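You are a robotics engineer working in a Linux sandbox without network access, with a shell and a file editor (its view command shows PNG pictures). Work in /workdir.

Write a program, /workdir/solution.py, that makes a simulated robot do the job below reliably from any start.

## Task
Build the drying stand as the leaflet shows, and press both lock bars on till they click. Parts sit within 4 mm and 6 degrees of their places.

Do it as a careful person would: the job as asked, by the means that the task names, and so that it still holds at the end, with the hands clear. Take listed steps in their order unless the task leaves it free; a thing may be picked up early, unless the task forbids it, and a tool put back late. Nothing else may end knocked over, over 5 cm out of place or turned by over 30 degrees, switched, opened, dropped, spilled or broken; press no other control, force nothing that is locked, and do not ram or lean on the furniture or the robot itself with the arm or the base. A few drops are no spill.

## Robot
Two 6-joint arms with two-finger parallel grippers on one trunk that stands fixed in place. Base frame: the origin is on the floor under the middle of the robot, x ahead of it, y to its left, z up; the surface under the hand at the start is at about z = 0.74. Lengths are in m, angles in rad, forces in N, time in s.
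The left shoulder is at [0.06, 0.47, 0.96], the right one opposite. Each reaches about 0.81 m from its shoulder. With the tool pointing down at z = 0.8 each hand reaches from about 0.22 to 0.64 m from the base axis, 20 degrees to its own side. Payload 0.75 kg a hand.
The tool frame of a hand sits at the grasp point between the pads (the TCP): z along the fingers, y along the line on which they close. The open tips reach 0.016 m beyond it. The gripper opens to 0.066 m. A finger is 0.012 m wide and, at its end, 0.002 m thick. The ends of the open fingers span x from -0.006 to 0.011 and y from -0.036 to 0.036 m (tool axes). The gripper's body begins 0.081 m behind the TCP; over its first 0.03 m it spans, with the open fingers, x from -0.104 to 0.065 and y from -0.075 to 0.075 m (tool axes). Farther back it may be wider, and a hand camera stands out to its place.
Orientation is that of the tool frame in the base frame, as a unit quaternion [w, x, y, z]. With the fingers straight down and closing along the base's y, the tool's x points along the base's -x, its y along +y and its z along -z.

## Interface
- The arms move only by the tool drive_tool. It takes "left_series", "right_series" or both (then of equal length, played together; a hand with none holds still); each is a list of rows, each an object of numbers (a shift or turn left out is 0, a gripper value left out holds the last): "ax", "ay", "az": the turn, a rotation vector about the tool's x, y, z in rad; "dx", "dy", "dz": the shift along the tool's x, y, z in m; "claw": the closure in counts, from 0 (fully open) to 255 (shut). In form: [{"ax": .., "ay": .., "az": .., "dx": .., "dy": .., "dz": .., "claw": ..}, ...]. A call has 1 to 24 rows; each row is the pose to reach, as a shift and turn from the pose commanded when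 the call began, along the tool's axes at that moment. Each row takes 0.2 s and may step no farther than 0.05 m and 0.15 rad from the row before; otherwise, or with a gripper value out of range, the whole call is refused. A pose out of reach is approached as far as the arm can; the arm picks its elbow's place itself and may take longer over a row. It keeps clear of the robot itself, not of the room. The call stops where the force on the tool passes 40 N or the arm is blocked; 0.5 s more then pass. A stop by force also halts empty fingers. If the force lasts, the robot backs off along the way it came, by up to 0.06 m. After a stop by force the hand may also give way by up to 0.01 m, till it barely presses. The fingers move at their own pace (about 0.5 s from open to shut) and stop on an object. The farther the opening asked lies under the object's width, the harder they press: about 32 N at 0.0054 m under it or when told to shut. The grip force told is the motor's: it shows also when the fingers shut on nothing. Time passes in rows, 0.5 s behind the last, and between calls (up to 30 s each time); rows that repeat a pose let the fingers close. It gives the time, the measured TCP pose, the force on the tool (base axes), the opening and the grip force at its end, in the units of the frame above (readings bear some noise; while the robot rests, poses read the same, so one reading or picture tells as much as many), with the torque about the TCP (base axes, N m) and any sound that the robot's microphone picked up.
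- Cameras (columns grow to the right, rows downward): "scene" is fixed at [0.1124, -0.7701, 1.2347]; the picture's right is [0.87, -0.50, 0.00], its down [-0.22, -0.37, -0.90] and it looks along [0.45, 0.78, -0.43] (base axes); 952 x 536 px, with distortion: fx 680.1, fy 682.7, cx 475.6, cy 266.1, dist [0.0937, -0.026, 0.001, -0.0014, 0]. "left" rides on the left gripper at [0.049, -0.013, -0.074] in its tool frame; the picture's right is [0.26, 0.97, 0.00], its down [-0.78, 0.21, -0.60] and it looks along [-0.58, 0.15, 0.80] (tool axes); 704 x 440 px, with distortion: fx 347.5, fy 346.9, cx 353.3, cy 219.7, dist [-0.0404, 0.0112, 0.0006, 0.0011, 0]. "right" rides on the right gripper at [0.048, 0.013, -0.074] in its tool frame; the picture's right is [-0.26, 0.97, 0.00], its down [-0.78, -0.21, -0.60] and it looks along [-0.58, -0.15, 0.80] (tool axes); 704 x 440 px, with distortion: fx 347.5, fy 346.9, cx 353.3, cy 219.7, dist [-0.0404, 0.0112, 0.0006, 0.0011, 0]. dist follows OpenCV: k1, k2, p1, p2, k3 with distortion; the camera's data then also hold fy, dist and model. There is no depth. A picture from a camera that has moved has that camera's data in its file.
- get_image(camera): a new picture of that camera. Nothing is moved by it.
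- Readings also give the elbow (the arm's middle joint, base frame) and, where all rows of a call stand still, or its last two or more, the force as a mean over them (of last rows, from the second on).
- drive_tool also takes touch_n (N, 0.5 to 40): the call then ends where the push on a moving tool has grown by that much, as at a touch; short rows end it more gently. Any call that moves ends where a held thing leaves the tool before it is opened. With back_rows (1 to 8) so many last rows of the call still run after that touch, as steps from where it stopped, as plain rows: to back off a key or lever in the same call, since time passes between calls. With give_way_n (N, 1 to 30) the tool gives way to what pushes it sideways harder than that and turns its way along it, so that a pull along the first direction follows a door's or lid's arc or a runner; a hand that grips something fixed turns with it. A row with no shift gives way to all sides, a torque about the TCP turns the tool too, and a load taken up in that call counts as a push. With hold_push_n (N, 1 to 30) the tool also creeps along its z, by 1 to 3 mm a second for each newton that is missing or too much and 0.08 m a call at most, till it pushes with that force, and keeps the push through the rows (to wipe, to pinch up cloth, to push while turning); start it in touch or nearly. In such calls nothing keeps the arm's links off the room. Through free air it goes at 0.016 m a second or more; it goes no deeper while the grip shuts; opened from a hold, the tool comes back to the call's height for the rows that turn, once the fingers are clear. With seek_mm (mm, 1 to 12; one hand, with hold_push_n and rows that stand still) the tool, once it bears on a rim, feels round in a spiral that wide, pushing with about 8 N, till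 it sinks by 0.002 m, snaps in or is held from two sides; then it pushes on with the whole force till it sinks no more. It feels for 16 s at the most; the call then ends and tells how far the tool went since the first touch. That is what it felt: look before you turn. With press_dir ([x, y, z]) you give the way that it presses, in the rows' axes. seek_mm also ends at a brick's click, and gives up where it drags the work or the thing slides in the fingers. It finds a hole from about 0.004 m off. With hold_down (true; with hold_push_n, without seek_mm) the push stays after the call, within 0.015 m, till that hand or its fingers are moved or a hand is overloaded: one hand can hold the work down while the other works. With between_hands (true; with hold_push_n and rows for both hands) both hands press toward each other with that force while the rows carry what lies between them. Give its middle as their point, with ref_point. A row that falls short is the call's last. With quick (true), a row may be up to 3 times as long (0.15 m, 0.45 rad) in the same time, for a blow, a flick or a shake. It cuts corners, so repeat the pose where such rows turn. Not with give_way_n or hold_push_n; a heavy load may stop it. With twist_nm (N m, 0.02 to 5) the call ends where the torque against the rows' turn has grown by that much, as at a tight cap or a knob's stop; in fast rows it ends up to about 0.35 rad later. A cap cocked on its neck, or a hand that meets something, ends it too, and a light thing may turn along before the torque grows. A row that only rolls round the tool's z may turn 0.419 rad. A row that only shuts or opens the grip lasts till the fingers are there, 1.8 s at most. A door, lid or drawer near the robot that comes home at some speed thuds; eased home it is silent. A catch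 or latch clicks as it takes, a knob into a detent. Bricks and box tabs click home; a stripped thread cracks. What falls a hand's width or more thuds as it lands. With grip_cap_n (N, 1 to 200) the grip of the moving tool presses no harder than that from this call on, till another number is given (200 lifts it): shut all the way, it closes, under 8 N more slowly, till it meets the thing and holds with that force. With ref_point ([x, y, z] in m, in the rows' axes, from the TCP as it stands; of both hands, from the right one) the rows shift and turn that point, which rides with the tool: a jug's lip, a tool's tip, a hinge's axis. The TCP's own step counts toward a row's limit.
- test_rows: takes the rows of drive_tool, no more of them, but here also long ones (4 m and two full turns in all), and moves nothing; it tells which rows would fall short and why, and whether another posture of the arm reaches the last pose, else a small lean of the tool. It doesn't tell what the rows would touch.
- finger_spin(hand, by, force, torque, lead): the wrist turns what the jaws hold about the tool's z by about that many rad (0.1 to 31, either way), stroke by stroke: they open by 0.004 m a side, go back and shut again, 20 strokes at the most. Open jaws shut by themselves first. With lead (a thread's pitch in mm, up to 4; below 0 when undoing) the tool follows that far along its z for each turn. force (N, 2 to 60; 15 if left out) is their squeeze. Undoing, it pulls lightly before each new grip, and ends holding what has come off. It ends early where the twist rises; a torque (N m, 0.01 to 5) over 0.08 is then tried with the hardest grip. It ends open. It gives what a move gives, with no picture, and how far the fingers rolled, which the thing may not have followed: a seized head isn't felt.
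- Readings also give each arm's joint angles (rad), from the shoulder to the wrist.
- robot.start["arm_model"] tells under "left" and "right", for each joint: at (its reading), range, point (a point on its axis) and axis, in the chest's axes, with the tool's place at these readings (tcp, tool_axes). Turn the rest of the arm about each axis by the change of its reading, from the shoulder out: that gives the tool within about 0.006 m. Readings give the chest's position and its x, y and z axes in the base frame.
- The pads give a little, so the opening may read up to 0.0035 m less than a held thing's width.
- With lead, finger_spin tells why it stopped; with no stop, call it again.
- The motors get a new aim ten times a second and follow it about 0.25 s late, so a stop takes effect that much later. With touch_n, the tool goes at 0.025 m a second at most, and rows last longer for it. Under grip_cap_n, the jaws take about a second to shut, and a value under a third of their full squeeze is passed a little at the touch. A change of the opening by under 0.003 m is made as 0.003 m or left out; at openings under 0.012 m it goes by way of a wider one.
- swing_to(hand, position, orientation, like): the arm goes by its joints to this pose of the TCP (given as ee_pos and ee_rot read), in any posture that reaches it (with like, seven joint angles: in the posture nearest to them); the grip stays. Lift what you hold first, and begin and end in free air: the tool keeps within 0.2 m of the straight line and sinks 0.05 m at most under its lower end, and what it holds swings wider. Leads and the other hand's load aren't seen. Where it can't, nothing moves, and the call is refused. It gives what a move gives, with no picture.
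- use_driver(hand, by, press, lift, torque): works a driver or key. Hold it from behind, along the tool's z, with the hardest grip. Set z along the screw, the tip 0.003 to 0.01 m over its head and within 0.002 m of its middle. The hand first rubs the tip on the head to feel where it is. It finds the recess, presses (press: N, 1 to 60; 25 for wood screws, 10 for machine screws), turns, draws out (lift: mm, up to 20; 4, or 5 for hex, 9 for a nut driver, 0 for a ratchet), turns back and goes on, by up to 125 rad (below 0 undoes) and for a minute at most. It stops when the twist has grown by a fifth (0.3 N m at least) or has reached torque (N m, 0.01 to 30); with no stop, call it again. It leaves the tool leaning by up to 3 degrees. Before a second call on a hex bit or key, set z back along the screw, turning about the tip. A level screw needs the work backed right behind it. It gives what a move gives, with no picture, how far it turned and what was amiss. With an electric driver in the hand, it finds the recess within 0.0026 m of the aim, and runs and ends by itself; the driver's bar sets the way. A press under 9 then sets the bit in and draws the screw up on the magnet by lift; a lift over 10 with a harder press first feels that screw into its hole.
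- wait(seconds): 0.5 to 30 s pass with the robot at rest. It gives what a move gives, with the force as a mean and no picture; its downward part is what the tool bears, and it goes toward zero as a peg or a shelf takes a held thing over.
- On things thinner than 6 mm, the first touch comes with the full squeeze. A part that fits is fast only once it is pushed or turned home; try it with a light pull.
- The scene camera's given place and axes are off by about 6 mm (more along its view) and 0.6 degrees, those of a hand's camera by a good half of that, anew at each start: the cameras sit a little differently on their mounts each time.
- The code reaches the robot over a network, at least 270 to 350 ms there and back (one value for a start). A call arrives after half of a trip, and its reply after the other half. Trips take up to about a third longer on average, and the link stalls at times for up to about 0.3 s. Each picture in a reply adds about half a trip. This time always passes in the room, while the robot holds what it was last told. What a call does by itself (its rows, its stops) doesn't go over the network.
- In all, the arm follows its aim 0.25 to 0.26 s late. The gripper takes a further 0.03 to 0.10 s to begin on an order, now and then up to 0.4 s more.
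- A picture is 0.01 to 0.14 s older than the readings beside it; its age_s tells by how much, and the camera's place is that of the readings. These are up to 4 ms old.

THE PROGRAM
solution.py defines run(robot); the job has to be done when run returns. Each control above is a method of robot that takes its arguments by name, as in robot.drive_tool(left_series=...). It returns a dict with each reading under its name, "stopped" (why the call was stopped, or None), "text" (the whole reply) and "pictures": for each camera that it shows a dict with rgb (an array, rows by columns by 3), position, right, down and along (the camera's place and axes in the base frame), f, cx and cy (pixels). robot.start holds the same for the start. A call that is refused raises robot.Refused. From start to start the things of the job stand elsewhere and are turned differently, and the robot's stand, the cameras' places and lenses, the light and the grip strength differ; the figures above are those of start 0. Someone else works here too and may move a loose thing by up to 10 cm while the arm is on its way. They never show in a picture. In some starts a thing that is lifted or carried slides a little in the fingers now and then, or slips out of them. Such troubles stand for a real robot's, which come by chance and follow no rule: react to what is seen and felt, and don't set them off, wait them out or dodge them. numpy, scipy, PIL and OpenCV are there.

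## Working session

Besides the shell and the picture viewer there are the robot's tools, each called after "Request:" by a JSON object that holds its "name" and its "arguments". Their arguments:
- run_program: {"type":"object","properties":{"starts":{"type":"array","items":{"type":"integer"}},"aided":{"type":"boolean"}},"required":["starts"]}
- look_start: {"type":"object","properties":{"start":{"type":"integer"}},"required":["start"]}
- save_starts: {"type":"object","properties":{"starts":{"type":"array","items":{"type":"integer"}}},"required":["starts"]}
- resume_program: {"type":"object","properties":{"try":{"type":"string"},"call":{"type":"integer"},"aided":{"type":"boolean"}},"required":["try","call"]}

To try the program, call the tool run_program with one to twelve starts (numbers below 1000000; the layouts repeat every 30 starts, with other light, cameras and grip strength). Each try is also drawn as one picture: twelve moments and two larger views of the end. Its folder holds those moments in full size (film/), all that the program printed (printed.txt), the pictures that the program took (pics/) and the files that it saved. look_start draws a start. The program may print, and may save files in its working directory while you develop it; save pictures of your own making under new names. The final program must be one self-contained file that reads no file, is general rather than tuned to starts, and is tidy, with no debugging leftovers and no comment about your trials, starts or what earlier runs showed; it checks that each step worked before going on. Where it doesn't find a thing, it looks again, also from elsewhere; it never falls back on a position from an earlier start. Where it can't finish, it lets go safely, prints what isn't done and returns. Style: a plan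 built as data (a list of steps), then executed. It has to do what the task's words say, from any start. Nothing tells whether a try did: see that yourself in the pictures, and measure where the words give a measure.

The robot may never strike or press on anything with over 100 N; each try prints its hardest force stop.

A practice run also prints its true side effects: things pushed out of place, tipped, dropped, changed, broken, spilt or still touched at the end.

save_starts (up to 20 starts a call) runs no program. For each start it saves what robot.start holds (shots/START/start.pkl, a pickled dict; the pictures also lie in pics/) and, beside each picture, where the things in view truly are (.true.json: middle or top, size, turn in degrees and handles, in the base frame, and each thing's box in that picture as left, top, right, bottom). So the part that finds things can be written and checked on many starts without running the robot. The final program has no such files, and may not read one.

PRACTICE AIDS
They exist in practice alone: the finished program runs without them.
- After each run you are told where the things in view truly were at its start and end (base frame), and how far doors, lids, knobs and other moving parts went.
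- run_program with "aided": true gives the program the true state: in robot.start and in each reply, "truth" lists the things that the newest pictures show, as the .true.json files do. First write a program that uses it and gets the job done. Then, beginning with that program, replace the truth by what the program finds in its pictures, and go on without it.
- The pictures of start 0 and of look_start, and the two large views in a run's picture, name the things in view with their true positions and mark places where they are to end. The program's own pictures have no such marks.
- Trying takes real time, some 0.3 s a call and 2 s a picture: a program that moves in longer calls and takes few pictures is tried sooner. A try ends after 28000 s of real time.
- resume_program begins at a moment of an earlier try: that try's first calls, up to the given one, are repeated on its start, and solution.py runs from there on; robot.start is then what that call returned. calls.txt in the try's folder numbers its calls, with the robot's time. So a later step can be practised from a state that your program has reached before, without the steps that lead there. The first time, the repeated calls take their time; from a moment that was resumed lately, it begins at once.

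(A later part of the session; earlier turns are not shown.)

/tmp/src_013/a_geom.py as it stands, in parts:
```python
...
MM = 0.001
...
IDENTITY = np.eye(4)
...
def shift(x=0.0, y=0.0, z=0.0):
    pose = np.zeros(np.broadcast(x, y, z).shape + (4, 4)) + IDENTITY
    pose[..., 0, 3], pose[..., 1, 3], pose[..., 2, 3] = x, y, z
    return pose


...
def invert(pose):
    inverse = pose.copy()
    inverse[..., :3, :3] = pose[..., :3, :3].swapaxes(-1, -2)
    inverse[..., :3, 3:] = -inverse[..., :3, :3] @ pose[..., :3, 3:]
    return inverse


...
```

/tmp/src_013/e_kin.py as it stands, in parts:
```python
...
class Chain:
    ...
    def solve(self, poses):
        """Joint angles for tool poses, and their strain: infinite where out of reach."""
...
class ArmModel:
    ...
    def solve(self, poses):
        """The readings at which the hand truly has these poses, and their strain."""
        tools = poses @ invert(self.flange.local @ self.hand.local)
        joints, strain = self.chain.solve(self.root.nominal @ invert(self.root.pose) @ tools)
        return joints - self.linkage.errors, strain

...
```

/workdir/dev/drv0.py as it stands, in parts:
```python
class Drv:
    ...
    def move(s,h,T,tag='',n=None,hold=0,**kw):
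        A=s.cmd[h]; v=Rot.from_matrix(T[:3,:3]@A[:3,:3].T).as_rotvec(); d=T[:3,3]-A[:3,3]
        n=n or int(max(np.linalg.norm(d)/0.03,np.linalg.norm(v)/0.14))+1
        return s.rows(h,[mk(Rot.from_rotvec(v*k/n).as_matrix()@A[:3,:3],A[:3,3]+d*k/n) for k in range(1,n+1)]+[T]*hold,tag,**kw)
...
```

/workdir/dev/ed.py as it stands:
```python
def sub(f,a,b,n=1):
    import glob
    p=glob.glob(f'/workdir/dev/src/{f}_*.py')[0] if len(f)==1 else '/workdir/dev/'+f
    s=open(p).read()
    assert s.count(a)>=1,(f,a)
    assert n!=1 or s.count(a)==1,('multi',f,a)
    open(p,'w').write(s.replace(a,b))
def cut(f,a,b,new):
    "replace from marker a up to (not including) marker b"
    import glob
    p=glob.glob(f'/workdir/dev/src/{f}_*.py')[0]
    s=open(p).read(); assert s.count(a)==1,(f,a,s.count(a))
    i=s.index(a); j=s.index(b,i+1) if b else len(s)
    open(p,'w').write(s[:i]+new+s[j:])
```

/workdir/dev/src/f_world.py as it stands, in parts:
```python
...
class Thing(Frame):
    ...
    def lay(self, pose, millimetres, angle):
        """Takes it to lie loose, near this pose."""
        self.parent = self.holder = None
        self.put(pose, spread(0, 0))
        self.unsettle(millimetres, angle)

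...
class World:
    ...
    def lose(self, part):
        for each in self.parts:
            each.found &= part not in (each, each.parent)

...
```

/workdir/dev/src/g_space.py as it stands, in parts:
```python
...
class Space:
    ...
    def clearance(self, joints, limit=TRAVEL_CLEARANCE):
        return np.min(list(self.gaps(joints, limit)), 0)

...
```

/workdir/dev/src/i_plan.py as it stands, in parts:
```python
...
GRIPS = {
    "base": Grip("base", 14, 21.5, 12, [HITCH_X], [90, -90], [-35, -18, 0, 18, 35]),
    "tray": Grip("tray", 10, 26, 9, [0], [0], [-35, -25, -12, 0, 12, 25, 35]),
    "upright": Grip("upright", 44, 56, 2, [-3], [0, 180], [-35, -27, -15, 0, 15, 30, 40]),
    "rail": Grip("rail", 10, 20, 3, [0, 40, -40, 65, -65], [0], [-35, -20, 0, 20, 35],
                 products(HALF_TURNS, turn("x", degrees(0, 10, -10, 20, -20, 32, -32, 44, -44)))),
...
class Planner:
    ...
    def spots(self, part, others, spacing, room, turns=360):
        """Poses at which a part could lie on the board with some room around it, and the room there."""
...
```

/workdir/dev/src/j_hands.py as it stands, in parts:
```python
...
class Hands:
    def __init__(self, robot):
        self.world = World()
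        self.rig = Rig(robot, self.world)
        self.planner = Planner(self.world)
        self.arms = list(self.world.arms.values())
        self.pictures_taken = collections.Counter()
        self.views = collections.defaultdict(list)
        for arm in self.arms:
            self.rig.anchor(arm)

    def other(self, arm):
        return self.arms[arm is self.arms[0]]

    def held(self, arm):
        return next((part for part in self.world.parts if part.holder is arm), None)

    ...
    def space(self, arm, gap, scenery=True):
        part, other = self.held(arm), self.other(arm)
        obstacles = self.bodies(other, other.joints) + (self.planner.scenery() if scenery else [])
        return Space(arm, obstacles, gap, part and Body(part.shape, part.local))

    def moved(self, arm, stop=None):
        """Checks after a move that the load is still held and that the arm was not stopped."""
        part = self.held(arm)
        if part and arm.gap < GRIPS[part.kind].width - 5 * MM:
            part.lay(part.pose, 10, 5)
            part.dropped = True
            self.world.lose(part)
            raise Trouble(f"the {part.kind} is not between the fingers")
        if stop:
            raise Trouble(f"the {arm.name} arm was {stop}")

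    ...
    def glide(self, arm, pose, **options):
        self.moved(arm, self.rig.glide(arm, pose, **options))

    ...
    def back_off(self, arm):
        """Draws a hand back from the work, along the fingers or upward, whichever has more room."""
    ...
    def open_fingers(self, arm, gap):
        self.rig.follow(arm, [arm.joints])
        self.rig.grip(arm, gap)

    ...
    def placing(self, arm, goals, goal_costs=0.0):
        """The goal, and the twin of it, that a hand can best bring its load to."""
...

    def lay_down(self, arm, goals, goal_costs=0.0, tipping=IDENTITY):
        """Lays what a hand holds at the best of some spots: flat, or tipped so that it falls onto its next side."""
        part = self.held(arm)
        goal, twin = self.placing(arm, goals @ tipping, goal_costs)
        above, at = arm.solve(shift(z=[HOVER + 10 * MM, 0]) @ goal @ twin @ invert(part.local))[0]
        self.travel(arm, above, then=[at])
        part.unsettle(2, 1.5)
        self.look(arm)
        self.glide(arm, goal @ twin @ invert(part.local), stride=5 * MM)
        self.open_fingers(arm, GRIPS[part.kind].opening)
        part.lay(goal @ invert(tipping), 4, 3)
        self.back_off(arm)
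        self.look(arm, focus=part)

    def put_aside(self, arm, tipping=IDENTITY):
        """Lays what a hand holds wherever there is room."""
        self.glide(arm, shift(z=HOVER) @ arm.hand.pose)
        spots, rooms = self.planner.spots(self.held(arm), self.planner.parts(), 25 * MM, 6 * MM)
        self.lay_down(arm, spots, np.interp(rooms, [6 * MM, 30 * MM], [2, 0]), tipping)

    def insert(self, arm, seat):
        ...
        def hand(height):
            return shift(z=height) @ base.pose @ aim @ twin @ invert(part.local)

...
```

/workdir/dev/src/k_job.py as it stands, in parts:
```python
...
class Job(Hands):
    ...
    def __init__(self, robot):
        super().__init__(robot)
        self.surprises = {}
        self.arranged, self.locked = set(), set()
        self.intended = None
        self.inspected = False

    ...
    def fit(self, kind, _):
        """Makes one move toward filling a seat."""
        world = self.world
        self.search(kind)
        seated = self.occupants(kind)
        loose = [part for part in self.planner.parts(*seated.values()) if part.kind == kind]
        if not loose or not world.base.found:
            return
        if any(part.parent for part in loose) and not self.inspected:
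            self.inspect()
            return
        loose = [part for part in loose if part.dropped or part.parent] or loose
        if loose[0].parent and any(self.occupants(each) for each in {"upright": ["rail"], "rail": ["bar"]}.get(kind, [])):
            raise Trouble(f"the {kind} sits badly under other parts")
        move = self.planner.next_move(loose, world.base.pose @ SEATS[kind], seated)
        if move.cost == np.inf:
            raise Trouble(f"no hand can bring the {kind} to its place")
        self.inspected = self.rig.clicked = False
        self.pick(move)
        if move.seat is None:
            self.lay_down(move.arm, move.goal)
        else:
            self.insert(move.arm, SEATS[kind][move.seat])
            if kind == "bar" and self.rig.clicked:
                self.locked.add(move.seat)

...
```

```bash
cd /workdir/dev && cat src/b_shapes* src/c_filter*
```

```text
# --------------------------------------------------------------------------
# The parts' shapes
# --------------------------------------------------------------------------

BOARD = np.array([390, 560, 6]) * MM
BASE = np.array([240, 132, 24]) * MM
TRAY = np.array([160, 110, 14]) * MM
HANDLE = np.array([40, 10, 28]) * MM
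BAR = np.array([16, 130, 14]) * MM
SLOT_X = 100 * MM
SLOT_DEPTH = 18 * MM
RECESS_DEPTH = 5 * MM
UPRIGHT_THICK = 12 * MM
STEM_WIDTH = 44 * MM
UPRIGHT_TOP = 158 * MM
PEG_HEIGHT = 7 * MM
NOTCH_Z = 144 * MM
NOTCH_Y = np.array([-48, -16, 16, 48]) * MM
RAIL_RADIUS = 5 * MM
KNOB_RADIUS = 8 * MM
SAMPLE_STEP = 1.5 * MM
PROBE_STEP = 12 * MM


def rectangle(length, width, radius=0.0):
    """Counter-clockwise outline, with rounded corners if a radius is given."""
    points = []
    for quarter, signs in enumerate([(1, 1), (-1, 1), (-1, -1), (1, -1)]):
        centre = np.multiply(signs, [length / 2 - radius, width / 2 - radius])
        for angle in (quarter + np.linspace(0, 1, 4 if radius else 1)) * np.pi / 2:
            points.append(centre + radius * np.array([np.cos(angle), np.sin(angle)]))
    return np.array(points)


def lift(outline, height):
    return np.c_[outline, np.full(len(outline), height)]


def along(start, end, spacing=SAMPLE_STEP):
    count = max(1, round(np.linalg.norm(end - start) / spacing))
    return start + np.outer((np.arange(count) + 0.5) / count, end - start)


def thinning_rank(count):
    """Numbers in [0, 1) such that those below any bound lie evenly spread."""
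    return np.arange(count) * 0.6180339887 % 1


class Shape:
    """Edge samples, rods and convex solids of a rigid thing, in its own axes.

    An edge sample holds its point, its tangent, the normals of the two faces
    that meet there and a vector across each of these faces.
    """

    def __init__(self, colour=None, margin=0.0):
        self.colour = colour
        self.margin = margin
        self.edges = np.zeros((0, 6, 3))
        self.is_rim = np.zeros(0, bool)
        self.rods, self.solids = [], []
        self.planes = np.zeros((0, 12, 4))
        self.vertices = np.zeros((0, 3))
        self.probes = np.zeros((0, 3))
        self.middle, self.half, self.radius = np.zeros(3), np.zeros(3), 0.0

    def edge(self, start, end, normals, across, rim=False):
        rest = [unit(end - start), *normals, *across]
        samples = np.array([[point, *rest] for point in along(start, end)])
        self.edges = np.concatenate([self.edges, samples])
        self.is_rim = np.r_[self.is_rim, np.full(len(samples), rim)]

    def solid(self, points):
        self.solids.append(points)
        hull = ConvexHull(points)
        planes = hull.equations.round(6)
        self.planes = np.concatenate([self.planes, [np.resize(np.unique(planes, axis=0), (12, 4))]])
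        self.vertices = np.concatenate([self.vertices, points])
        self.middle = (self.vertices.min(0) + self.vertices.max(0)) / 2
        self.half = self.vertices.max(0) - self.middle
        self.radius = np.linalg.norm(self.vertices - self.middle, axis=1).max()
        probes = [self.probes, points]
        for face, neighbours in enumerate(hull.neighbors):
            for corner, other in enumerate(neighbours):
                if face < other and (planes[face] != planes[other]).any():
                    start, end = points[np.delete(hull.simplices[face], corner)]
                    count = int(min(np.linalg.norm(end - start) / PROBE_STEP, 12))
                    probes.append(np.linspace(start, end, count + 2)[1:-1])
        self.probes = np.concatenate(probes)
        return self

    def box(self, xs, ys, zs, frame=IDENTITY):
        """A solid between bounds given in mm."""
        return self.solid(apply(frame, np.array(list(itertools.product(xs, ys, zs))) * MM))

    def distance(self, points):
        """A lower bound of the points' distances to the solids; negative within."""
        return (self.planes[..., :3] @ points.T + self.planes[..., 3:]).max(1).min(0)

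    def beside(self, points, distance):
        """Which points lie within a distance of the box around the shape."""
        within = np.abs(points - self.middle) < self.half + distance
        return within[..., 0] & within[..., 1] & within[..., 2]

    def slab(self, outline, low, high, frame=IDENTITY):
        return self.solid(apply(frame, np.r_[lift(outline, low), lift(outline, high)]))

    def prism(self, outline, low, high, frame=IDENTITY):
        axis = frame[:3, 2]
        rise = axis * (high - low)
        ring = apply(frame, lift(outline, low))
        for before, start, end in zip(np.roll(ring, 1, 0), ring, np.roll(ring, -1, 0)):
            out, out_before = unit(np.cross([end - start, start - before], axis))
            across = -out * min(30 * MM, np.ptp(ring @ out))
            self.edge(start, end, (-axis, out), (across, rise))
            self.edge(start + rise, end + rise, (axis, out), (across, -rise))
            if out @ out_before < 0.75:
                self.edge(start, start + rise, (out_before, out), (before - start, end - start))
        return self

    def block(self, size, radius=0.0, low=0.0):
        self.prism(rectangle(*size[:2], radius), low, size[2])
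        return self.slab(rectangle(*size[:2], radius)[[0, 3, 4, 7, 8, 11, 12, 15] if radius else ...], low, size[2])

    def pocket(self, outline, height, depth):
        ring = lift(outline, height)
        for start, end in zip(ring, np.roll(ring, -1, 0)):
            out = unit(np.cross(end - start, UP))
            self.edge(start, end, (UP, -out), (out * 10 * MM, -UP * depth), rim=True)

    def rod(self, start, end, radius):
        """A cylinder along x."""
        self.rods.append((start, end, radius))
        angles = np.arange(8) * np.pi / 4
        return self.slab(radius * np.c_[np.cos(angles), np.sin(angles)], start, end, turn("y", np.pi / 2))

    def outline(self, eye):
        """The edges that face an eye, as columns: point, tangent, vector across
        the face within, across the face beyond, difference of their normals,
        whether the shape ends there, and a rank for thinning."""
        point, tangent, normal_a, normal_b, across_a, across_b = self.edges.transpose(1, 0, 2)
        sees_a, sees_b = dot(normal_a, eye - point) > 0, dot(normal_b, eye - point) > 0
        both = (sees_a & sees_b)[:, None]
        columns = [point, tangent, np.where(sees_a[:, None], across_a, across_b), across_b * both,
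                   np.where(self.is_rim[:, None], normal_a, (normal_a - normal_b) * both),
                   ~both[:, 0] & ~self.is_rim, thinning_rank(len(point))]
        parts = [[column[sees_a | sees_b] for column in columns]]
        axis = np.array([1.0, 0.0, 0.0])
        radial = eye * [0, 1, 1]
        toward, side = unit(radial), unit(np.cross(axis, radial))
        for start, end, radius in self.rods:
            near = min(radius / (np.linalg.norm(radial) + 1e-9), 0.9)
            lines = []
            for sign in (1, -1):
                out = radius * (near * toward + sign * np.sqrt(1 - near ** 2) * side)
                lines.append((along(axis * start, axis * end) + out, axis, -2 * out))
            if start * end > 0:
                tip = max(start, end, key=abs)
                bulge = -toward if (eye[0] - tip) * tip > 0 else toward
                for angle in np.linspace(-0.9, 0.9, 9):
                    out = np.cos(angle) * bulge + np.sin(angle) * side
                    rim = axis * tip + (radius - 1.0 * MM) * out
                    lines.append((rim[None], np.cross(axis, out), -axis * np.sign(tip) * (end - start)))
            for points, direction, across in lines:
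                zero = np.zeros_like(points)
                parts.append([points, zero + direction, zero + across, zero, zero,
                              np.ones(len(points), bool), thinning_rank(len(points))])
        return [np.concatenate(column) for column in zip(*parts)]


def base_shape():
    shape = Shape("wood").block(BASE, 8 * MM)
    for side in (1, -1):
        shape.pocket(rectangle(13 * MM, 45 * MM) + [side * SLOT_X, 0], BASE[2], SLOT_DEPTH)
    return shape


def tray_shape():
    shape = Shape("teal").block(TRAY, 8 * MM)
    return shape.slab(rectangle(*HANDLE[:2]), 0, HANDLE[2])


def upright_shape():
    half = [(22, 0), (22, 106), (65, 130), (65, 158)]
    for notch in (48, 16):
        half += [(notch + 8, 158), (notch + 5.5, 155), (notch + 5.5, 144),
                 (notch - 5.5, 144), (notch - 5.5, 155), (notch - 8, 158)]
    frame = turn("y", np.pi / 2) @ turn("z", np.pi / 2)
    faces = (-UPRIGHT_THICK / 2, UPRIGHT_THICK / 2, frame)

    def mirrored(points):
        return np.r_[points, np.multiply(points, [-1, 1])[::-1]] * MM

    shape = Shape("white").prism(mirrored(half), *faces)
    shape.slab(mirrored(half[:2]), *faces).slab(mirrored(half[1:3] + [(65, 144)]), *faces)
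    for middle, width in [(0, 21), (32, 21), (-32, 21), (59.25, 11.5), (-59.25, 11.5)]:
        shape.slab((rectangle(width, 14) + [middle, 150]) * MM, *faces)
    return shape


def rail_shape():
    shape = Shape("wood").rod(-110 * MM, 110 * MM, RAIL_RADIUS)
    return shape.rod(110 * MM, 122 * MM, KNOB_RADIUS).rod(-122 * MM, -110 * MM, KNOB_RADIUS)


def board_shape():
    faces = (rectangle(*BOARD[:2]), -BOARD[2], 0.0)
    return Shape("grey").prism(*faces).slab(*faces)


def cradles_shape():
    """The two rows of blocks on the board that the rails come in."""
    return Shape(margin=4 * MM).box((-94, -82), (143, 273), (0, 12)).box((42, 54), (143, 273), (0, 12))


def finger_shape(side):
    """One finger in the tool's axes, as it stands with the gripper shut."""
    flip = np.array([1, side, 1]) * MM
    tip_front, tip_back, tip_outer = np.array([(7.5, 0.8, 16), (-2.5, 0.8, 16), (7.5, 1.1, 16)]) * flip
    back, outer = np.array([(-20, 5.07, -40), (19.3, 24.5, -40)]) * flip
    shape = Shape("dark", margin=1.5 * MM)
    pad, ahead, wide = np.array([0.0, -side, 0.0]), np.array([1.0, 0.0, 0.0]), 10 * MM
    shape.edge(tip_front, tip_back, (pad, UP), (-UP * wide, -pad * wide))
    shape.edge(tip_back, 0.3 * tip_back + 0.7 * back, (pad, -ahead), (ahead * wide, -pad * wide))
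    shape.edge(tip_outer, 0.4 * tip_outer + 0.6 * outer, (ahead, UP), (pad * wide, -ahead * wide))
    shape.solid(np.array([(7.5, 0.8, 16), (-2.5, 0.8, 16), (7.5, 2, 16), (-2.5, 2, 16),
                          (20, 2, -43), (-21, 5, -43), (20, 25, -43), (-21, 25, -43)]) * flip)
    knuckle = [(20, -43), (28, -49), (32, -56), (31, -63), (20, -82), (-20, -82), (-21, -43)]
    return shape.solid(np.array([(x, y, z) for x, z in knuckle for y in (3, 25)]) * flip)


def hand_shape(mount):
    """The gripper's body, with its camera and the bracket on its back, in the tool's axes."""
    shape = Shape(margin=4 * MM).box((-35, 40), (-62, 62), (-105, -79)).box((-35, 35), (-35, 35), (-225, -105))
    shape.box((-13, 13), (-13, 13), (-20, 0), mount)
    return shape.box((-22, 55), (-22, 22), (-30, 1), shift(-82.5 * MM, 0, -104.5 * MM) @ turn("y", 25 * DEG))


def link_shapes():
    return [Shape(margin=8 * MM).box(xs, (-35, 35), (-30, 320)) for xs in [(-70, 30), (-28, 28)]]


def trunk_shape():
    shape = Shape(margin=5 * MM).box((-300, 185), (-600, 600), (0, 835))
    return shape.box((0, 125), (405, 535), (835, 1000)).box((0, 125), (-535, -405), (835, 1000))


def surroundings_shape():
    """The table, and the room left to the leaflet behind the board and to what lies beside it."""
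    shape = Shape().box((-300, 700), (-900, 900), (-200, -6))
    shape.box((-150, 400), (360, 900), (-6, 62)).box((-150, 400), (-900, -420), (-6, 60))
    leaflet = [(222, -6), (380, 275), (700, 275), (700, -6)]
    return shape.solid(np.array([(x, y, z) for x, z in leaflet for y in (-400, 400)]) * MM)


SHAPES = {"base": base_shape(), "tray": tray_shape(), "upright": upright_shape(), "rail": rail_shape(),
          "bar": Shape("teal").block(BAR), "board": board_shape()}


# --------------------------------------------------------------------------
# The filter: a tree of frames with uncertain poses
# --------------------------------------------------------------------------

class Belief:
    """Mean and covariance of all frames' deviations from their nominal poses."""

    def __init__(self):
        self.mean = np.zeros(0)
        self.cov = np.zeros((0, 0))

    @property
    def state(self):
        return self.mean.copy(), self.cov.copy()

    @state.setter
    def state(self, state):
        self.mean, self.cov = state[0].copy(), state[1].copy()

    def extend(self, covariance):
        count = len(covariance)
        block = slice(len(self.mean), len(self.mean) + count)
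        self.mean = np.pad(self.mean, (0, count))
        self.cov = np.pad(self.cov, (0, count))
        self.cov[block, block] = covariance
        return block

    def substitute(self, block, rows):
        """Makes a block's errors the given linear function of all errors."""
        change = np.eye(len(self.mean))
        change[block] = rows
        self.cov = change @ self.cov @ change.T

    def measure(self, rows, misses, variances):
        gain = self.cov @ rows.T @ np.linalg.inv(rows @ self.cov @ rows.T + np.diag(variances))
        self.mean = self.mean + gain @ misses
        self.cov = self.cov - gain @ rows @ self.cov
        self.cov = (self.cov + self.cov.T) / 2


class Frame:
    """A frame in its parent (or the world): nominal pose times an estimated twist."""

    def __init__(self, belief, nominal, covariance=np.zeros((0, 0)), parent=None, shape=None):
        self.belief = belief
        self.nominal = nominal
        self.parent = parent
        self.shape = shape
        self.block = belief.extend(covariance)
        self.basis = np.eye(6, len(covariance))

    @property
    def local(self):
        return self.nominal @ from_twist(self.basis @ self.belief.mean[self.block])

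    @property
    def pose(self):
        return self.parent.pose @ self.local if self.parent else self.local

    def jacobian(self):
        """The frame's twist about the world's origin for each entry of the belief."""
        rows = self.parent.jacobian() if self.parent else np.zeros((6, len(self.belief.mean)))
        rows[:, self.block] += adjoint(self.pose) @ self.basis
        return rows

    def rows(self, other=None):
        """The same along its own axes, against another frame."""
        return adjoint(invert(self.pose)) @ (self.jacobian() - (other.jacobian() if other else 0))

    def doubt(self, other=None):
        rows = self.rows(other)
        return rows @ self.belief.cov @ rows.T

    def attach(self, parent):
        """Rides with another parent from now on."""
        pose = self.pose
        self.belief.substitute(self.block, self.rows(parent))
        self.parent = parent
        self.put(pose)

    def put(self, pose, covariance=None):
        """Sets the pose; with a covariance, all that was known of it is forgotten."""
        self.nominal = invert(self.parent.pose) @ pose if self.parent else pose
        self.belief.mean[self.block] = 0
        if covariance is not None:
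            self.belief.substitute(self.block, 0)
            self.loosen(covariance)

    def loosen(self, covariance):
        self.belief.cov[self.block, self.block] += covariance
```

```bash
cd /workdir/dev && cat src/f_world*; cat rec.py
```

```text
# --------------------------------------------------------------------------
# The world: finding things and keeping track of them
# --------------------------------------------------------------------------

KIT = {"base": 1, "tray": 1, "upright": 2, "bar": 2, "rail": 4}
LYING = {"board": IDENTITY, "base": IDENTITY, "tray": IDENTITY, "bar": turn("z", np.pi / 2), "rail": shift(z=8 * MM),
         "upright": shift(-88 * MM, 0, UPRIGHT_THICK / 2) @ turn("y", np.pi / 2)}
BOARD_Z = TABLE_Z + BOARD[2]

# The parts' places in the base's axes.
SLOT_FLOOR = BASE[2] - SLOT_DEPTH
SLOTS = shift([SLOT_X, -SLOT_X], 0, SLOT_FLOOR)
SEATS = {"tray": shift(z=[BASE[2] - RECESS_DEPTH]), "upright": SLOTS,
         "rail": shift(0, NOTCH_Y, SLOT_FLOOR + NOTCH_Z + RAIL_RADIUS), "bar": SLOTS @ shift(z=UPRIGHT_TOP)}


class Evidence:
    """How much of a thing's outline was found: in all, and on each of its four flanks."""

    def __init__(self, sightings, thing):
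        found, self.counts = np.zeros(4), np.zeros(4)
        level = np.sort(np.argsort(np.abs(thing.pose[2, :3]))[:2])
        for sighting in sightings:
            if sighting.thing is thing:
                _, normals, motion = sighting.lay_out()
                axis = np.abs(np.einsum("ni,nij->nj", normals, motion[..., level])).argmax(1)
                beyond = (sighting.points - thing.shape.middle)[np.arange(len(axis)), level[axis]] > 0
                found += np.bincount(2 * axis + beyond, sighting.found, 4)
                self.counts += np.bincount(2 * axis + beyond, minlength=4)
        self.count = self.counts.sum()
        self.share, self.shares = found.sum() / max(self.count, 1), found / np.maximum(self.counts, 1)
        weakest = self.shares[self.counts > 8].min(initial=1)
        self.sure = self.share > 0.58 and weakest > 0.2
        self.likely = self.share > 0.42 and self.shares[self.counts > 0.2 * self.count].min() > 0.15
        self.absent = self.share < 0.25 and self.count > 60

    def shows(self, flanks, count, share):
        """Whether so many flanks are in view with so many samples, each with that share of them found."""
        shares = self.shares[self.counts >= count]
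        return len(shares) >= flanks and shares.min() > share


def footprint(shape, pose, cell):
    """A shape seen from above, on a grid that is centred on the world's origin."""
    half = int(np.abs(apply(pose, shape.vertices)[:, :2]).max() / cell) + 8
    mask = np.zeros((2 * half + 1,) * 2, np.uint8)
    for solid in shape.solids:
        corners = (apply(pose, solid)[:, 1::-1] / cell + half) * 16
        cv2.fillConvexPoly(mask, cv2.convexHull(corners.round().astype(np.int32)), 1, shift=4)
    return mask


def lies_within(part, other):
    """Whether the core of a part is inside another; the hollow base and tray are left out."""
    core = apply(invert(other.pose) @ part.pose, np.array([solid.mean(0) for solid in part.shape.solids]))
    return {part.kind, other.kind}.isdisjoint(["base", "tray"]) and other.shape.distance(core).min() < 0


class Thing(Frame):
    def __init__(self, belief, kind):
        super().__init__(belief, IDENTITY, spread(0, 0), shape=SHAPES[kind])
        self.kind = kind
        self.found = self.dropped = False
        self.holder = None

    def unsettle(self, millimetres, angle, tipped=False):
        """Allows for its having slid and turned, between the fingers or on whatever it lies on."""
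        if self.holder:
            into = adjoint(invert(self.local))
            self.loosen(into @ spread(millimetres * np.array([1, 0.2, 1]), angle * np.array([0.4, 2, 0.4])) @ into.T)
        else:
            rise = 1.0 if tipped else 0.5 if self.parent else {"board": 0.0, "rail": 0.5}.get(self.kind, 0.06)
            self.loosen(own_axes(self.pose, spread(millimetres * np.array([1, 1, rise]), angle * np.array([rise, rise, 1]))))

    def lay(self, pose, millimetres, angle):
        """Takes it to lie loose, near this pose."""
        self.parent = self.holder = None
        self.put(pose, spread(0, 0))
        self.unsettle(millimetres, angle)

    def pinch(self, arm, hold):
        """Takes it to ride in a hand, whose pads have centred and squared it."""
        offset = to_twist(invert(arm.hand.pose) @ self.pose @ hold) * [1, 0, 1, 0, 1, 0]
        self.parent, self.holder = arm.hand, arm
        self.put(arm.hand.pose @ from_twist(offset) @ invert(hold), spread(0, 0))
        self.unsettle(1.5, 1)


class World:
    def __init__(self):
        self.belief = Belief()
        self.rng = np.random.default_rng(0)
        self.arms = {name: ArmModel(self.belief, name) for name in ("left", "right")}
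        self.greys, self.lenses = {}, {}
        self.phantoms, self.misses = [], []
        self.board = Thing(self.belief, "board")
        self.board.put(shift(0.47, 0, BOARD_Z))
        self.parts = [Thing(self.belief, kind) for kind, count in KIT.items() for _ in range(count)]
        self.base = self.parts[0]
        self.surroundings = Frame(self.belief, IDENTITY, parent=self.board, shape=surroundings_shape())
        self.cradles = Frame(self.belief, IDENTITY, parent=self.board, shape=cradles_shape())

    def known(self):
        return [thing for thing in [self.board, *self.parts] if thing.found]

    def lost(self, *kinds):
        return [thing for thing in [self.board, *self.parts] if thing.kind in kinds and not thing.found]

    def overhang(self, points):
        """How far points lie beyond the board's edge."""
        return (np.abs(apply(invert(self.board.pose), points)[..., :2]) - BOARD[:2] / 2).max(-1)

    def screens(self, picture):
        """All that may hide something in a picture."""
        bodies = [body for arm in self.arms.values() for body in arm.bodies if body is not picture.camera.parent]
        return [TRUNK, *bodies, *(part for part in self.parts if part.found)]

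    def develop(self, arm, data):
        """Makes a Picture whose colours are balanced on the board."""
        picture = self.lenses[arm] = Picture(data, arm.camera)
        points = apply(self.board.pose, (self.rng.random((900, 3)) - 0.5) * BOARD * [1, 1, 0])
        pixels, depth = picture.project(points)
        shown = picture.holds(pixels) & (depth > 0) & ~hidden(points, picture.camera.pose[:3, 3], self.screens(picture))
        colours = sample(picture.rgb, pixels[None])[0][shown]
        tint = colours / BOARD_TINT
        colours = colours[(np.ptp(tint, axis=1) < 0.25 * tint[:, 1]) & (tint[:, 1] > 35) & (tint[:, 1] < 150)]
        if len(colours) > 20:
            self.greys[arm] = np.quantile(colours, 0.6, axis=0)
        picture.classify(self.greys.get(arm, 80 * BOARD_TINT))
        return picture

    def sight(self, pictures, things):
        sightings = [Sighting(picture, thing, self.screens(picture)) for picture in pictures for thing in things]
        return [sighting for sighting in sightings if len(sighting) > 5]

    def aim_camera(self, arm, picture):
        """Finds how a hand's camera sits on its mount from the fingers in its picture."""
        prior = self.belief.state
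        search(self.belief, self.sight([picture], arm.fingers), arm.camera.rows(arm.hand), self.rng)
        refine(self.belief, prior, self.sight([picture], arm.fingers), (4, 2, 1.2))

    def align(self, pictures, things):
        """One update of the belief by the edges of these things."""
        belief, prior = self.belief, self.belief.state
        sightings = self.sight(pictures, things)
        for picture in pictures:
            landmarks = [each for each in sightings if each.picture is picture and not each.thing.holder]
            if len(landmarks) > 1:
                search(belief, landmarks, picture.camera.rows(max(landmarks, key=len).thing), self.rng)
        for thing in things:
            own = [sighting for sighting in sightings if sighting.thing is thing]
            if own:
                search(belief, own, thing.rows(max(own, key=len).picture.camera), self.rng)
        refine(belief, prior, sightings, (3.5, 2))
        sightings = self.sight(pictures, things)
        refine(belief, prior, sightings, (2, 1.2))
        return sightings

    def absorb(self, pictures, focus=None):
        """Updates the belief by new pictures, first by the things that are surely where they were."""
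        prior, things = self.belief.state, self.known()
        sightings = self.align(pictures, things)
        verdicts = {thing: Evidence(sightings, thing) for thing in things}
        anchored = sum(verdict.count for verdict in verdicts.values() if verdict.sure) > 300
        doubtful = [thing for thing, verdict in verdicts.items()
                    if verdict.count and not verdict.sure and (anchored or thing is not self.board)]
        if doubtful:
            doubtful = [thing for thing in things if thing in doubtful or thing.parent in doubtful]
            self.belief.state = prior
            sightings = self.align(pictures, [thing for thing in things if thing not in doubtful])
            for thing in doubtful:
                if thing.found:
                    sightings += self.reconsider(pictures, thing, 0.05 if thing is focus or thing.holder else 0.25)
        for first, second in itertools.combinations(self.known(), 2):
            if first.kind == second.kind and not (first.parent or second.parent) and lies_within(first, second):
                self.lose(first if second is focus else second)
        return sightings

    def reconsider(self, pictures, thing, lead):
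        """Looks for a thing where it was, then nearby, then tipped; a new pose needs a lead
        in the share of the outline found. A part that is clearly not there counts as lost."""
        prior = self.belief.state
        sightings = self.align(pictures, [thing])
        stayed, posterior = Evidence(sightings, thing), self.belief.state
        if not stayed.sure and stayed.count > 40:
            for millimetres, angle, tipped, flanks in [(10, 5, False, 2), (30, 8, False, 3), (8, 6, thing.kind in SEATS, 3)]:
                self.belief.state = prior
                thing.unsettle(millimetres, angle, tipped)
                nearby = self.align(pictures, [thing])
                moved = Evidence(nearby, thing)
                better = moved.sure and moved.share > stayed.share + lead and moved.count > (250 if thing is self.board else 40)
                if better and (moved.counts >= 4).sum() >= flanks and self.is_possible(pictures[0], thing):
                    return nearby
        if stayed.likely or thing.holder:
            self.belief.state = posterior
            return sightings
        self.belief.state = prior
        if stayed.absent and thing is not self.board:
            self.lose(thing)
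        return sightings

    def lose(self, part):
        for each in self.parts:
            each.found &= part not in (each, each.parent)

    def is_possible(self, picture, thing):
        """Whether a thing lies neither within another, nor in one line of sight with another of its kind."""
        if thing is self.board:
            return True
        others = [other for other in self.parts if other.found and other is not thing]
        corners = apply(thing.pose, thing.shape.vertices)
        floors = self.board.pose[2, 3] - BOARD[2] * (self.overhang(corners) > -10 * MM)
        if (corners[:, 2] < floors - 4 * MM).any() or any(lies_within(thing, other) for other in others):
            return False
        eye, inner = picture.camera.pose[:3, 3], apply(thing.pose, (thing.shape.probes + thing.shape.middle) / 2)
        return hidden(2 * inner - eye, eye, [other for other in others if other.kind == thing.kind]).mean() < 0.6

    def colour_map(self, picture, kind, grid):
        """From above: how much each spot of a level grid looks like a lying
        thing of this kind (above zero) or unlike it (below); zero where unseen."""
        shape = SHAPES[kind]
        heights = apply(LYING[kind], shape.vertices)[:, 2]
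        heights = [heights.mean()] if kind == "rail" else [heights.min(), min(heights.max(), 14 * MM)]
        looks, colour = 1.0, picture.colours[shape.colour]
        if kind == "base" and any(part.parent is self.base for part in self.parts):
            colour = np.maximum(colour, picture.colours["teal"])
        for height in heights:
            pixels, depth = picture.project(grid + height * UP)
            looks = np.minimum(looks, sample(colour, pixels))
        if kind == "rail":
            looks *= ridges(sample(picture.rgb[..., 0].copy(), pixels), 11)
        coarse = grid[1::3, 1::3] + heights[-1] * UP
        blocked = hidden(coarse.reshape(-1, 3), picture.camera.pose[:3, 3], self.screens(picture))
        seen = cv2.resize(blocked.reshape(coarse.shape[:2]).astype(np.float32), grid.shape[1::-1]) == 0
        seen &= picture.holds(pixels) & (depth > 0)
        if kind == "base":
            seen &= self.overhang(grid) < 0
        return ((looks - 0.4) * seen).astype(np.float32)

    def grid(self, cell, reach):
        """Level points about the board's middle."""
        xs, ys = (np.arange(-each, each, cell) for each in reach)
        return np.stack(np.broadcast_arrays(xs[:, None], ys, 0.0), -1) + self.board.pose[:3, 3]

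    def fill_board(self, picture):
        """Leaves only the largest grey region in a picture's grey map, with its holes filled."""
        grid = self.grid(3 * MM, (0.33, 0.48))
        _, labels = cv2.connectedComponents((self.colour_map(picture, "board", grid) > 0.4).astype(np.uint8))
        points = grid[labels == 1 + np.bincount(labels.ravel(), minlength=2)[1:].argmax()]
        picture.colours["grey"] = np.zeros_like(picture.colours["grey"])
        if len(points):
            cv2.fillConvexPoly(picture.colours["grey"], cv2.convexHull(picture.project(points)[0].astype(np.int32)), 1)

    def candidates(self, picture, kind, level):
        """Likely poses of a lying thing, the best first."""
        cell = {"board": 6, "rail": 2, "bar": 2}.get(kind, 3) * MM
        grid = self.grid(cell, (0.4, 0.55) if kind == "board" else (0.26, 0.42)) + level * UP
        looks = self.colour_map(picture, kind, grid)
        best, best_yaw = np.zeros_like(looks), np.zeros_like(looks)
        for yaw in degrees(np.arange(-90, 270 if kind == "upright" else 90, 2.5 if kind == "rail" else 6)):
            within = footprint(SHAPES[kind], turn("z", yaw) @ LYING[kind], cell)
            around = cv2.dilate(within, np.ones((3, 3)), iterations=4) - cv2.dilate(within, np.ones((3, 3)))
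            kernel = (within / within.sum() - around / around.sum()).astype(np.float32)
            score = cv2.filter2D(looks, -1, kernel, borderType=cv2.BORDER_CONSTANT)
            best_yaw[score > best] = yaw
            best = np.maximum(best, score)
        length, width = np.ptp(apply(LYING[kind], SHAPES[kind].vertices), axis=0)[:2] / cell
        poses = []
        while best.max() > 0.15 and len(poses) < 8:
            row, column = np.unravel_index(best.argmax(), best.shape)
            yaw = float(best_yaw[row, column])
            place, ray = grid[row, column], grid[row, column] - picture.camera.pose[:3, 3]
            drop = BOARD[2] if kind != "board" and self.overhang(place) > 4 * MM else 0.0
            poses.append(shift(*(place - ray * drop / ray[2])) @ turn("z", yaw) @ LYING[kind])
            cv2.ellipse(best, (int(column), int(row)), (int(0.7 * width), int(0.8 * length)), -yaw / DEG, 0, 360, 0, -1)
        return poses

    def confirm(self, picture, thing, pose, parent=None, tipped=False):
        """Takes a lost thing to be near this pose if its flanks show there."""
        prior, before = self.belief.state, (thing.nominal, thing.parent)
        thing.lay(pose, 0, 0)
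        if parent:
            thing.parent = parent
            thing.put(pose)
        thing.unsettle(*((1.5, 1) if parent else (8, 8) if tipped else (5, 2) if thing.kind == "rail" else (10, 5)), tipped)
        verdict = Evidence(self.align([picture], [thing]), thing)
        demands = [(2, 4, 0.3)] if parent else [(4, 4, 0.43), (3, 8, 0.58)] if thing.kind == "rail" else [(3, 4, 0.3)]
        middle = apply(thing.pose, [thing.shape.middle])
        refuted = any(phantom.shape is thing.shape and phantom.shape.distance(apply(invert(phantom.pose), middle))[0] < 5 * MM
                      for phantom in self.phantoms)
        thing.found = (verdict.count > 30 and verdict.share > 0.52 and any(verdict.shows(*demand) for demand in demands)
                       and self.is_possible(picture, thing) and not refuted)
        if not thing.found:
            self.belief.state = prior
            thing.nominal, thing.parent = before
        return thing.found

    def detect(self, picture, levels=()):
        """Looks for the lost things in their seats, all over the board and at further levels above it."""
        if not self.board.found:
            self.fill_board(picture)
            if not any(self.confirm(picture, self.board, pose) for pose in self.candidates(picture, "board", 0.0)[:1]):
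                return
        for kind in KIT:
            for seat in SEATS.get(kind, []):
                if any(part.parent or part.dropped for part in self.lost(kind)):
                    self.confirm(picture, self.lost(kind)[0], self.base.pose @ seat, self.base)
            for index, level in enumerate([0.0, *levels]):
                for pose in self.candidates(picture, kind, level) if self.lost(kind) else []:
                    if kind == "base" and pose[:3, 0] @ self.base.pose[:3, 0] < 0:
                        pose = pose @ turn("z", np.pi)
                    if self.lost(kind):
                        self.confirm(picture, self.lost(kind)[0], pose, tipped=index > 0)
            if not self.base.found:
                return




# ---- development recorder
import pickle as _pickle, traceback as _tb, time as _time
def support(S,p):
    e=Evidence(S,p); return e.share,e.count
def _frames(W):
    F=[W.board,*W.parts]
    for a in W.arms.values(): F+=[a.root,a.linkage,a.flange,a.hand,a.camera,*a.fingers,*a.links]
    return F
def snap(W):
    F=_frames(W)
    return dict(state=W.belief.state,fr=[(f.nominal.copy(),F.index(f.parent) if f.parent else None) for f in F],
        th=[(t.found,t.holder and t.holder.name,t.dropped) for t in [W.board,*W.parts]],arms={n:(a.joints.copy(),a.gap,W.greys.get(a)) for n,a in W.arms.items()})
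def restore(W,s):
    F=_frames(W); W.belief.state=s['state']
    for f,(n,p) in zip(F,s['fr']): f.nominal=n.copy(); f.parent=None if p is None else F[p]
    for t,(f,h,c) in zip([W.board,*W.parts],s['th']): t.found=f; t.holder=W.arms[h] if h else None; t.dropped=c
    for n,(q,g,gr) in s['arms'].items():
        a=W.arms[n]; a.linkage.read(q); a.set_gap(g)
        if gr is not None: W.greys[a]=gr
    return W
class Rec:
    def __init__(s,robot):
        s._r=robot; s.start=robot.start; s.Refused=robot.Refused; s.log=[('start',{},s._small(robot.start))]; s.looks=[]; s.ev=[]; s.clock=0
    def _small(s,r):
        r=dict(r)
        if r.get('pictures'): r['pictures']={k:dict(p,rgb=cv2.imencode('.jpg',p['rgb'][...,::-1],[cv2.IMWRITE_JPEG_QUALITY,95,cv2.IMWRITE_JPEG_SAMPLING_FACTOR,0x111111])[1]) for k,p in r['pictures'].items()}
        return r
    def note(s,t): s.ev.append('c%d L%d t%.0f %s'%(len(s.log)-1,len(s.looks),s.clock,t))
    def __getattr__(s,n):
        def f(**kw):
            try: r=getattr(s._r,n)(**kw)
            except s.Refused as e: s.log.append((n,kw,str(e))); s.note('REFUSED %s %s'%(n,str(e)[:200])); raise
            s.log.append((n,kw,s._small(r))); s.clock=r.get('clock',s.clock)
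            if r.get('stopped'): s.note('STOP '+r['stopped'][:200])
            if r.get('heard'): s.note('SOUND %s'%r['heard'])
            return r
        return f
    def save(s,**kw):
        _pickle.dump(dict(log=s.log,looks=s.looks,**kw),open('log.pkl','wb')); open('events.txt','w').write('\n'.join(s.ev)+'\n')
def _d(x):
    if isinstance(x,ArmModel): return x.name
    if isinstance(x,Transfer):
        H=x.part.pose@x.pinch
        return '%s %s#%d cost %.1f lean %.0f roll %.0f'%(x.arm.name,x.part.kind,x.part.block.start//6-11,x.cost,np.degrees(np.arcsin(H[2,0])),np.degrees(np.arcsin(H[2,1])))
    if isinstance(x,Thing): return x.kind
    if isinstance(x,np.ndarray): return str(x[:3,3].round(3)) if x.shape==(4,4) else ''
    return str(x)[:30] if isinstance(x,(str,int,float)) else ''
_R=[None]
def _wrap(cls,name):
    f=getattr(cls,name)
    def g(self,*a,**k):
        _R[0].note(name+' '+' '.join(map(_d,a)))
        try: return f(self,*a,**k)
        except Trouble as t:
            if not hasattr(t,'told'): t.told=1; _R[0].note('TROUBLE %s'%t)
            raise
    setattr(cls,name,g)
for _n in 'calibrate examine tap tow grasp lay_down insert press open_fingers back_off watch arrange fit lock inspect nudge tumble'.split():
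    if hasattr(Job,_n): _wrap(Job,_n)
def rel(W,p):
    O=min((invert(W.base.pose@s)@p.pose for s in SEATS[p.kind]),key=lambda O:np.linalg.norm(O[:3,3]))
    if O[0,0]<0: O=O@turn('z',np.pi)
    t=to_twist(O); return '%s[%.1f %.1f %.1f|%.1f %.1f %.1f]'%(p.kind[:3],*t[:3]*1e3,*np.degrees(t[3:]))
_look=Hands.look
def _lk(self,*arms,**kw):
    R=_R[0]; W=self.world; before=snap(W); c=len(R.log); t0=_time.process_time()
    P,S=_look(self,*arms,**kw)
    R.note('  look %s %.1fs '%('+'.join(a.name[0] for a in arms),_time.process_time()-t0)+' '.join('%s%d:%.2f/%d'%(p.kind[:3],i,*support(S,p)) for i,p in enumerate(W.parts) if support(S,p)[1] and (p.holder or support(S,p)[0]<0.55))
           +' '+' '.join(rel(W,p) for p in W.parts if p.holder and p.kind!='base')+''.join(' LOST:'+p.kind for p in W.lost('board',*KIT))[:60])
    R.looks.append(dict(call=c,arms=[a.name for a in arms],before=before,after=snap(W)))
    return P,S
Hands.look=_lk
_det=World.detect
def _dt(W,p,*a):
    lost=W.lost('board',*KIT); _det(W,p,*a); n=[t for t in lost if t.found]
    if n: _R[0].note('  FOUND '+' '.join(t.kind+(str((1e3*(invert(W.board.pose)@t.pose)[:3,3]).round()) if len(n)<3 else '') for t in n))
World.detect=_dt
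_gl=Hands.glide
def _g(self,arm,pose,**k):
    try: _gl(self,arm,pose,**k)
    finally:
        p=self.held(arm); _R[0].note('    glide err %s F %s gap %.1f %s'%(((arm.hand.pose-pose)[:3,3]*1e3).round(1),self.rig.force(arm).round(),arm.gap*1e3,rel(self.world,p) if p and p.kind!='base' else ''))
Hands.glide=_g
_init=Job.__init__
def _i(self,robot): robot.job=self; _init(self,robot)
Job.__init__=_i
_run=run
def run(robot):
    R=_R[0]=Rec(robot)
    try: _run(R)
    except Exception: R.note(_tb.format_exc()); print(_tb.format_exc()[-600:])
    finally:
        W=R.job.world; R.note('END '+' '.join(rel(W,p) for p in W.parts[1:] if p.parent is W.base)); R.save(end=snap(W)); print(' '*2500)
```

```bash
cd /workdir/runs && ls | wc -l; grep -l "not between" */events.txt | while read f; do echo "$f: $(grep 'not between' $f | head -3 | tr '\n' ';')"; done; grep -c "SOUND thud" */events.txt | grep -v ":0"
```

```text
76
012_start30/events.txt: c179 L37 t474 TROUBLE the upright is not between the fingers;
012_start43/events.txt: c168 L38 t538 TROUBLE the upright is not between the fingers;c321 L70 t835 TROUBLE the rail is not between the fingers;
012_start46/events.txt: c275 L58 t709 TROUBLE the rail is not between the fingers;
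015_start115/events.txt: c208 L45 t534 TROUBLE the rail is not between the fingers;c219 L48 t563 TROUBLE the rail is not between the fingers;
015_start119/events.txt: c37 L10 t93 TROUBLE the tray is not between the fingers;
```

```bash
cd /workdir/dev && cp -r src /tmp/src_017 && python - <<'E'
from ed import *
sub('j','''    def lay_down(self, arm, goals, goal_costs=0.0, tipping=IDENTITY):
        """Lays what a hand holds at the best of some spots: flat, or tipped so that it falls onto its next side."""
        part = self.held(arm)
        goal, twin = self.placing(arm, goals @ tipping, goal_costs)''','''    def lay_down(self, arm, goals, goal_costs=0.0):
        """Lays what a hand holds flat at the best of some spots."""
        part = self.held(arm)
        goal, twin = self.placing(arm, goals, goal_costs)''')
sub('j','part.lay(goal @ invert(tipping), 4, 3)','part.lay(goal, 4, 3)')
sub('j','def put_aside(self, arm, tipping=IDENTITY):','def put_aside(self, arm):')
sub('j','''[2, 0]), tipping)
''','''[2, 0]))

    def set_down(self, arm):
        """Lowers what a hand holds onto whatever is right under it, and lets go."""
        part, poses = self.held(arm), shift(z=-np.arange(0, 0.4, 2 * MM)) @ arm.hand.pose
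        joints, strain = arm.solve(poses)
        free = np.isfinite(strain) & (self.space(arm, arm.gap).clearance(joints, 1 * MM) >= 0)
        self.rig.glide(arm, poses[max(np.argmin(free) - 1, 0)], stride=5 * MM)
        self.open_fingers(arm, GRIPS[part.kind].opening)
        self.world.drop(part)
        self.back_off(arm)
''')
sub('j','''            part.lay(part.pose, 10, 5)
            part.dropped = True
            self.world.lose(part)
''','''            self.world.drop(part)
''')
sub('f','''    def is_possible(self, picture, thing):''','''    def drop(self, part):
        """Takes a part to have left its hand, and to lie anyhow."""
        part.lay(part.pose, 10, 5)
        part.dropped = True
        self.lose(part)

    def is_possible(self, picture, thing):''')
sub('k','''        if move.cost == np.inf:
            raise''','''        if move.cost == np.inf:
            for part in loose:
                world.lose(part)
            raise''')
sub('k','''        for arm in self.arms:
            if self.held(arm):
                self.put_aside(arm)
''','''        for arm in self.arms:
            self.burdens[arm] = self.burdens[arm] + 1 if self.held(arm) else 0
            if self.burdens[arm] > 2:
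                self.set_down(arm)
            elif self.burdens[arm]:
                self.put_aside(arm)
''')
sub('k','''        self.surprises = {}
''','''        self.surprises, self.burdens = {}, collections.Counter()
''')
E
grep -n "burdens" src/*
```

```text
src/k_job.py:10:        self.surprises, self.burdens = {}, collections.Counter()
src/k_job.py:119:            self.burdens[arm] = self.burdens[arm] + 1 if self.held(arm) else 0
src/k_job.py:120:            if self.burdens[arm] > 2:
src/k_job.py:122:            elif self.burdens[arm]:
```

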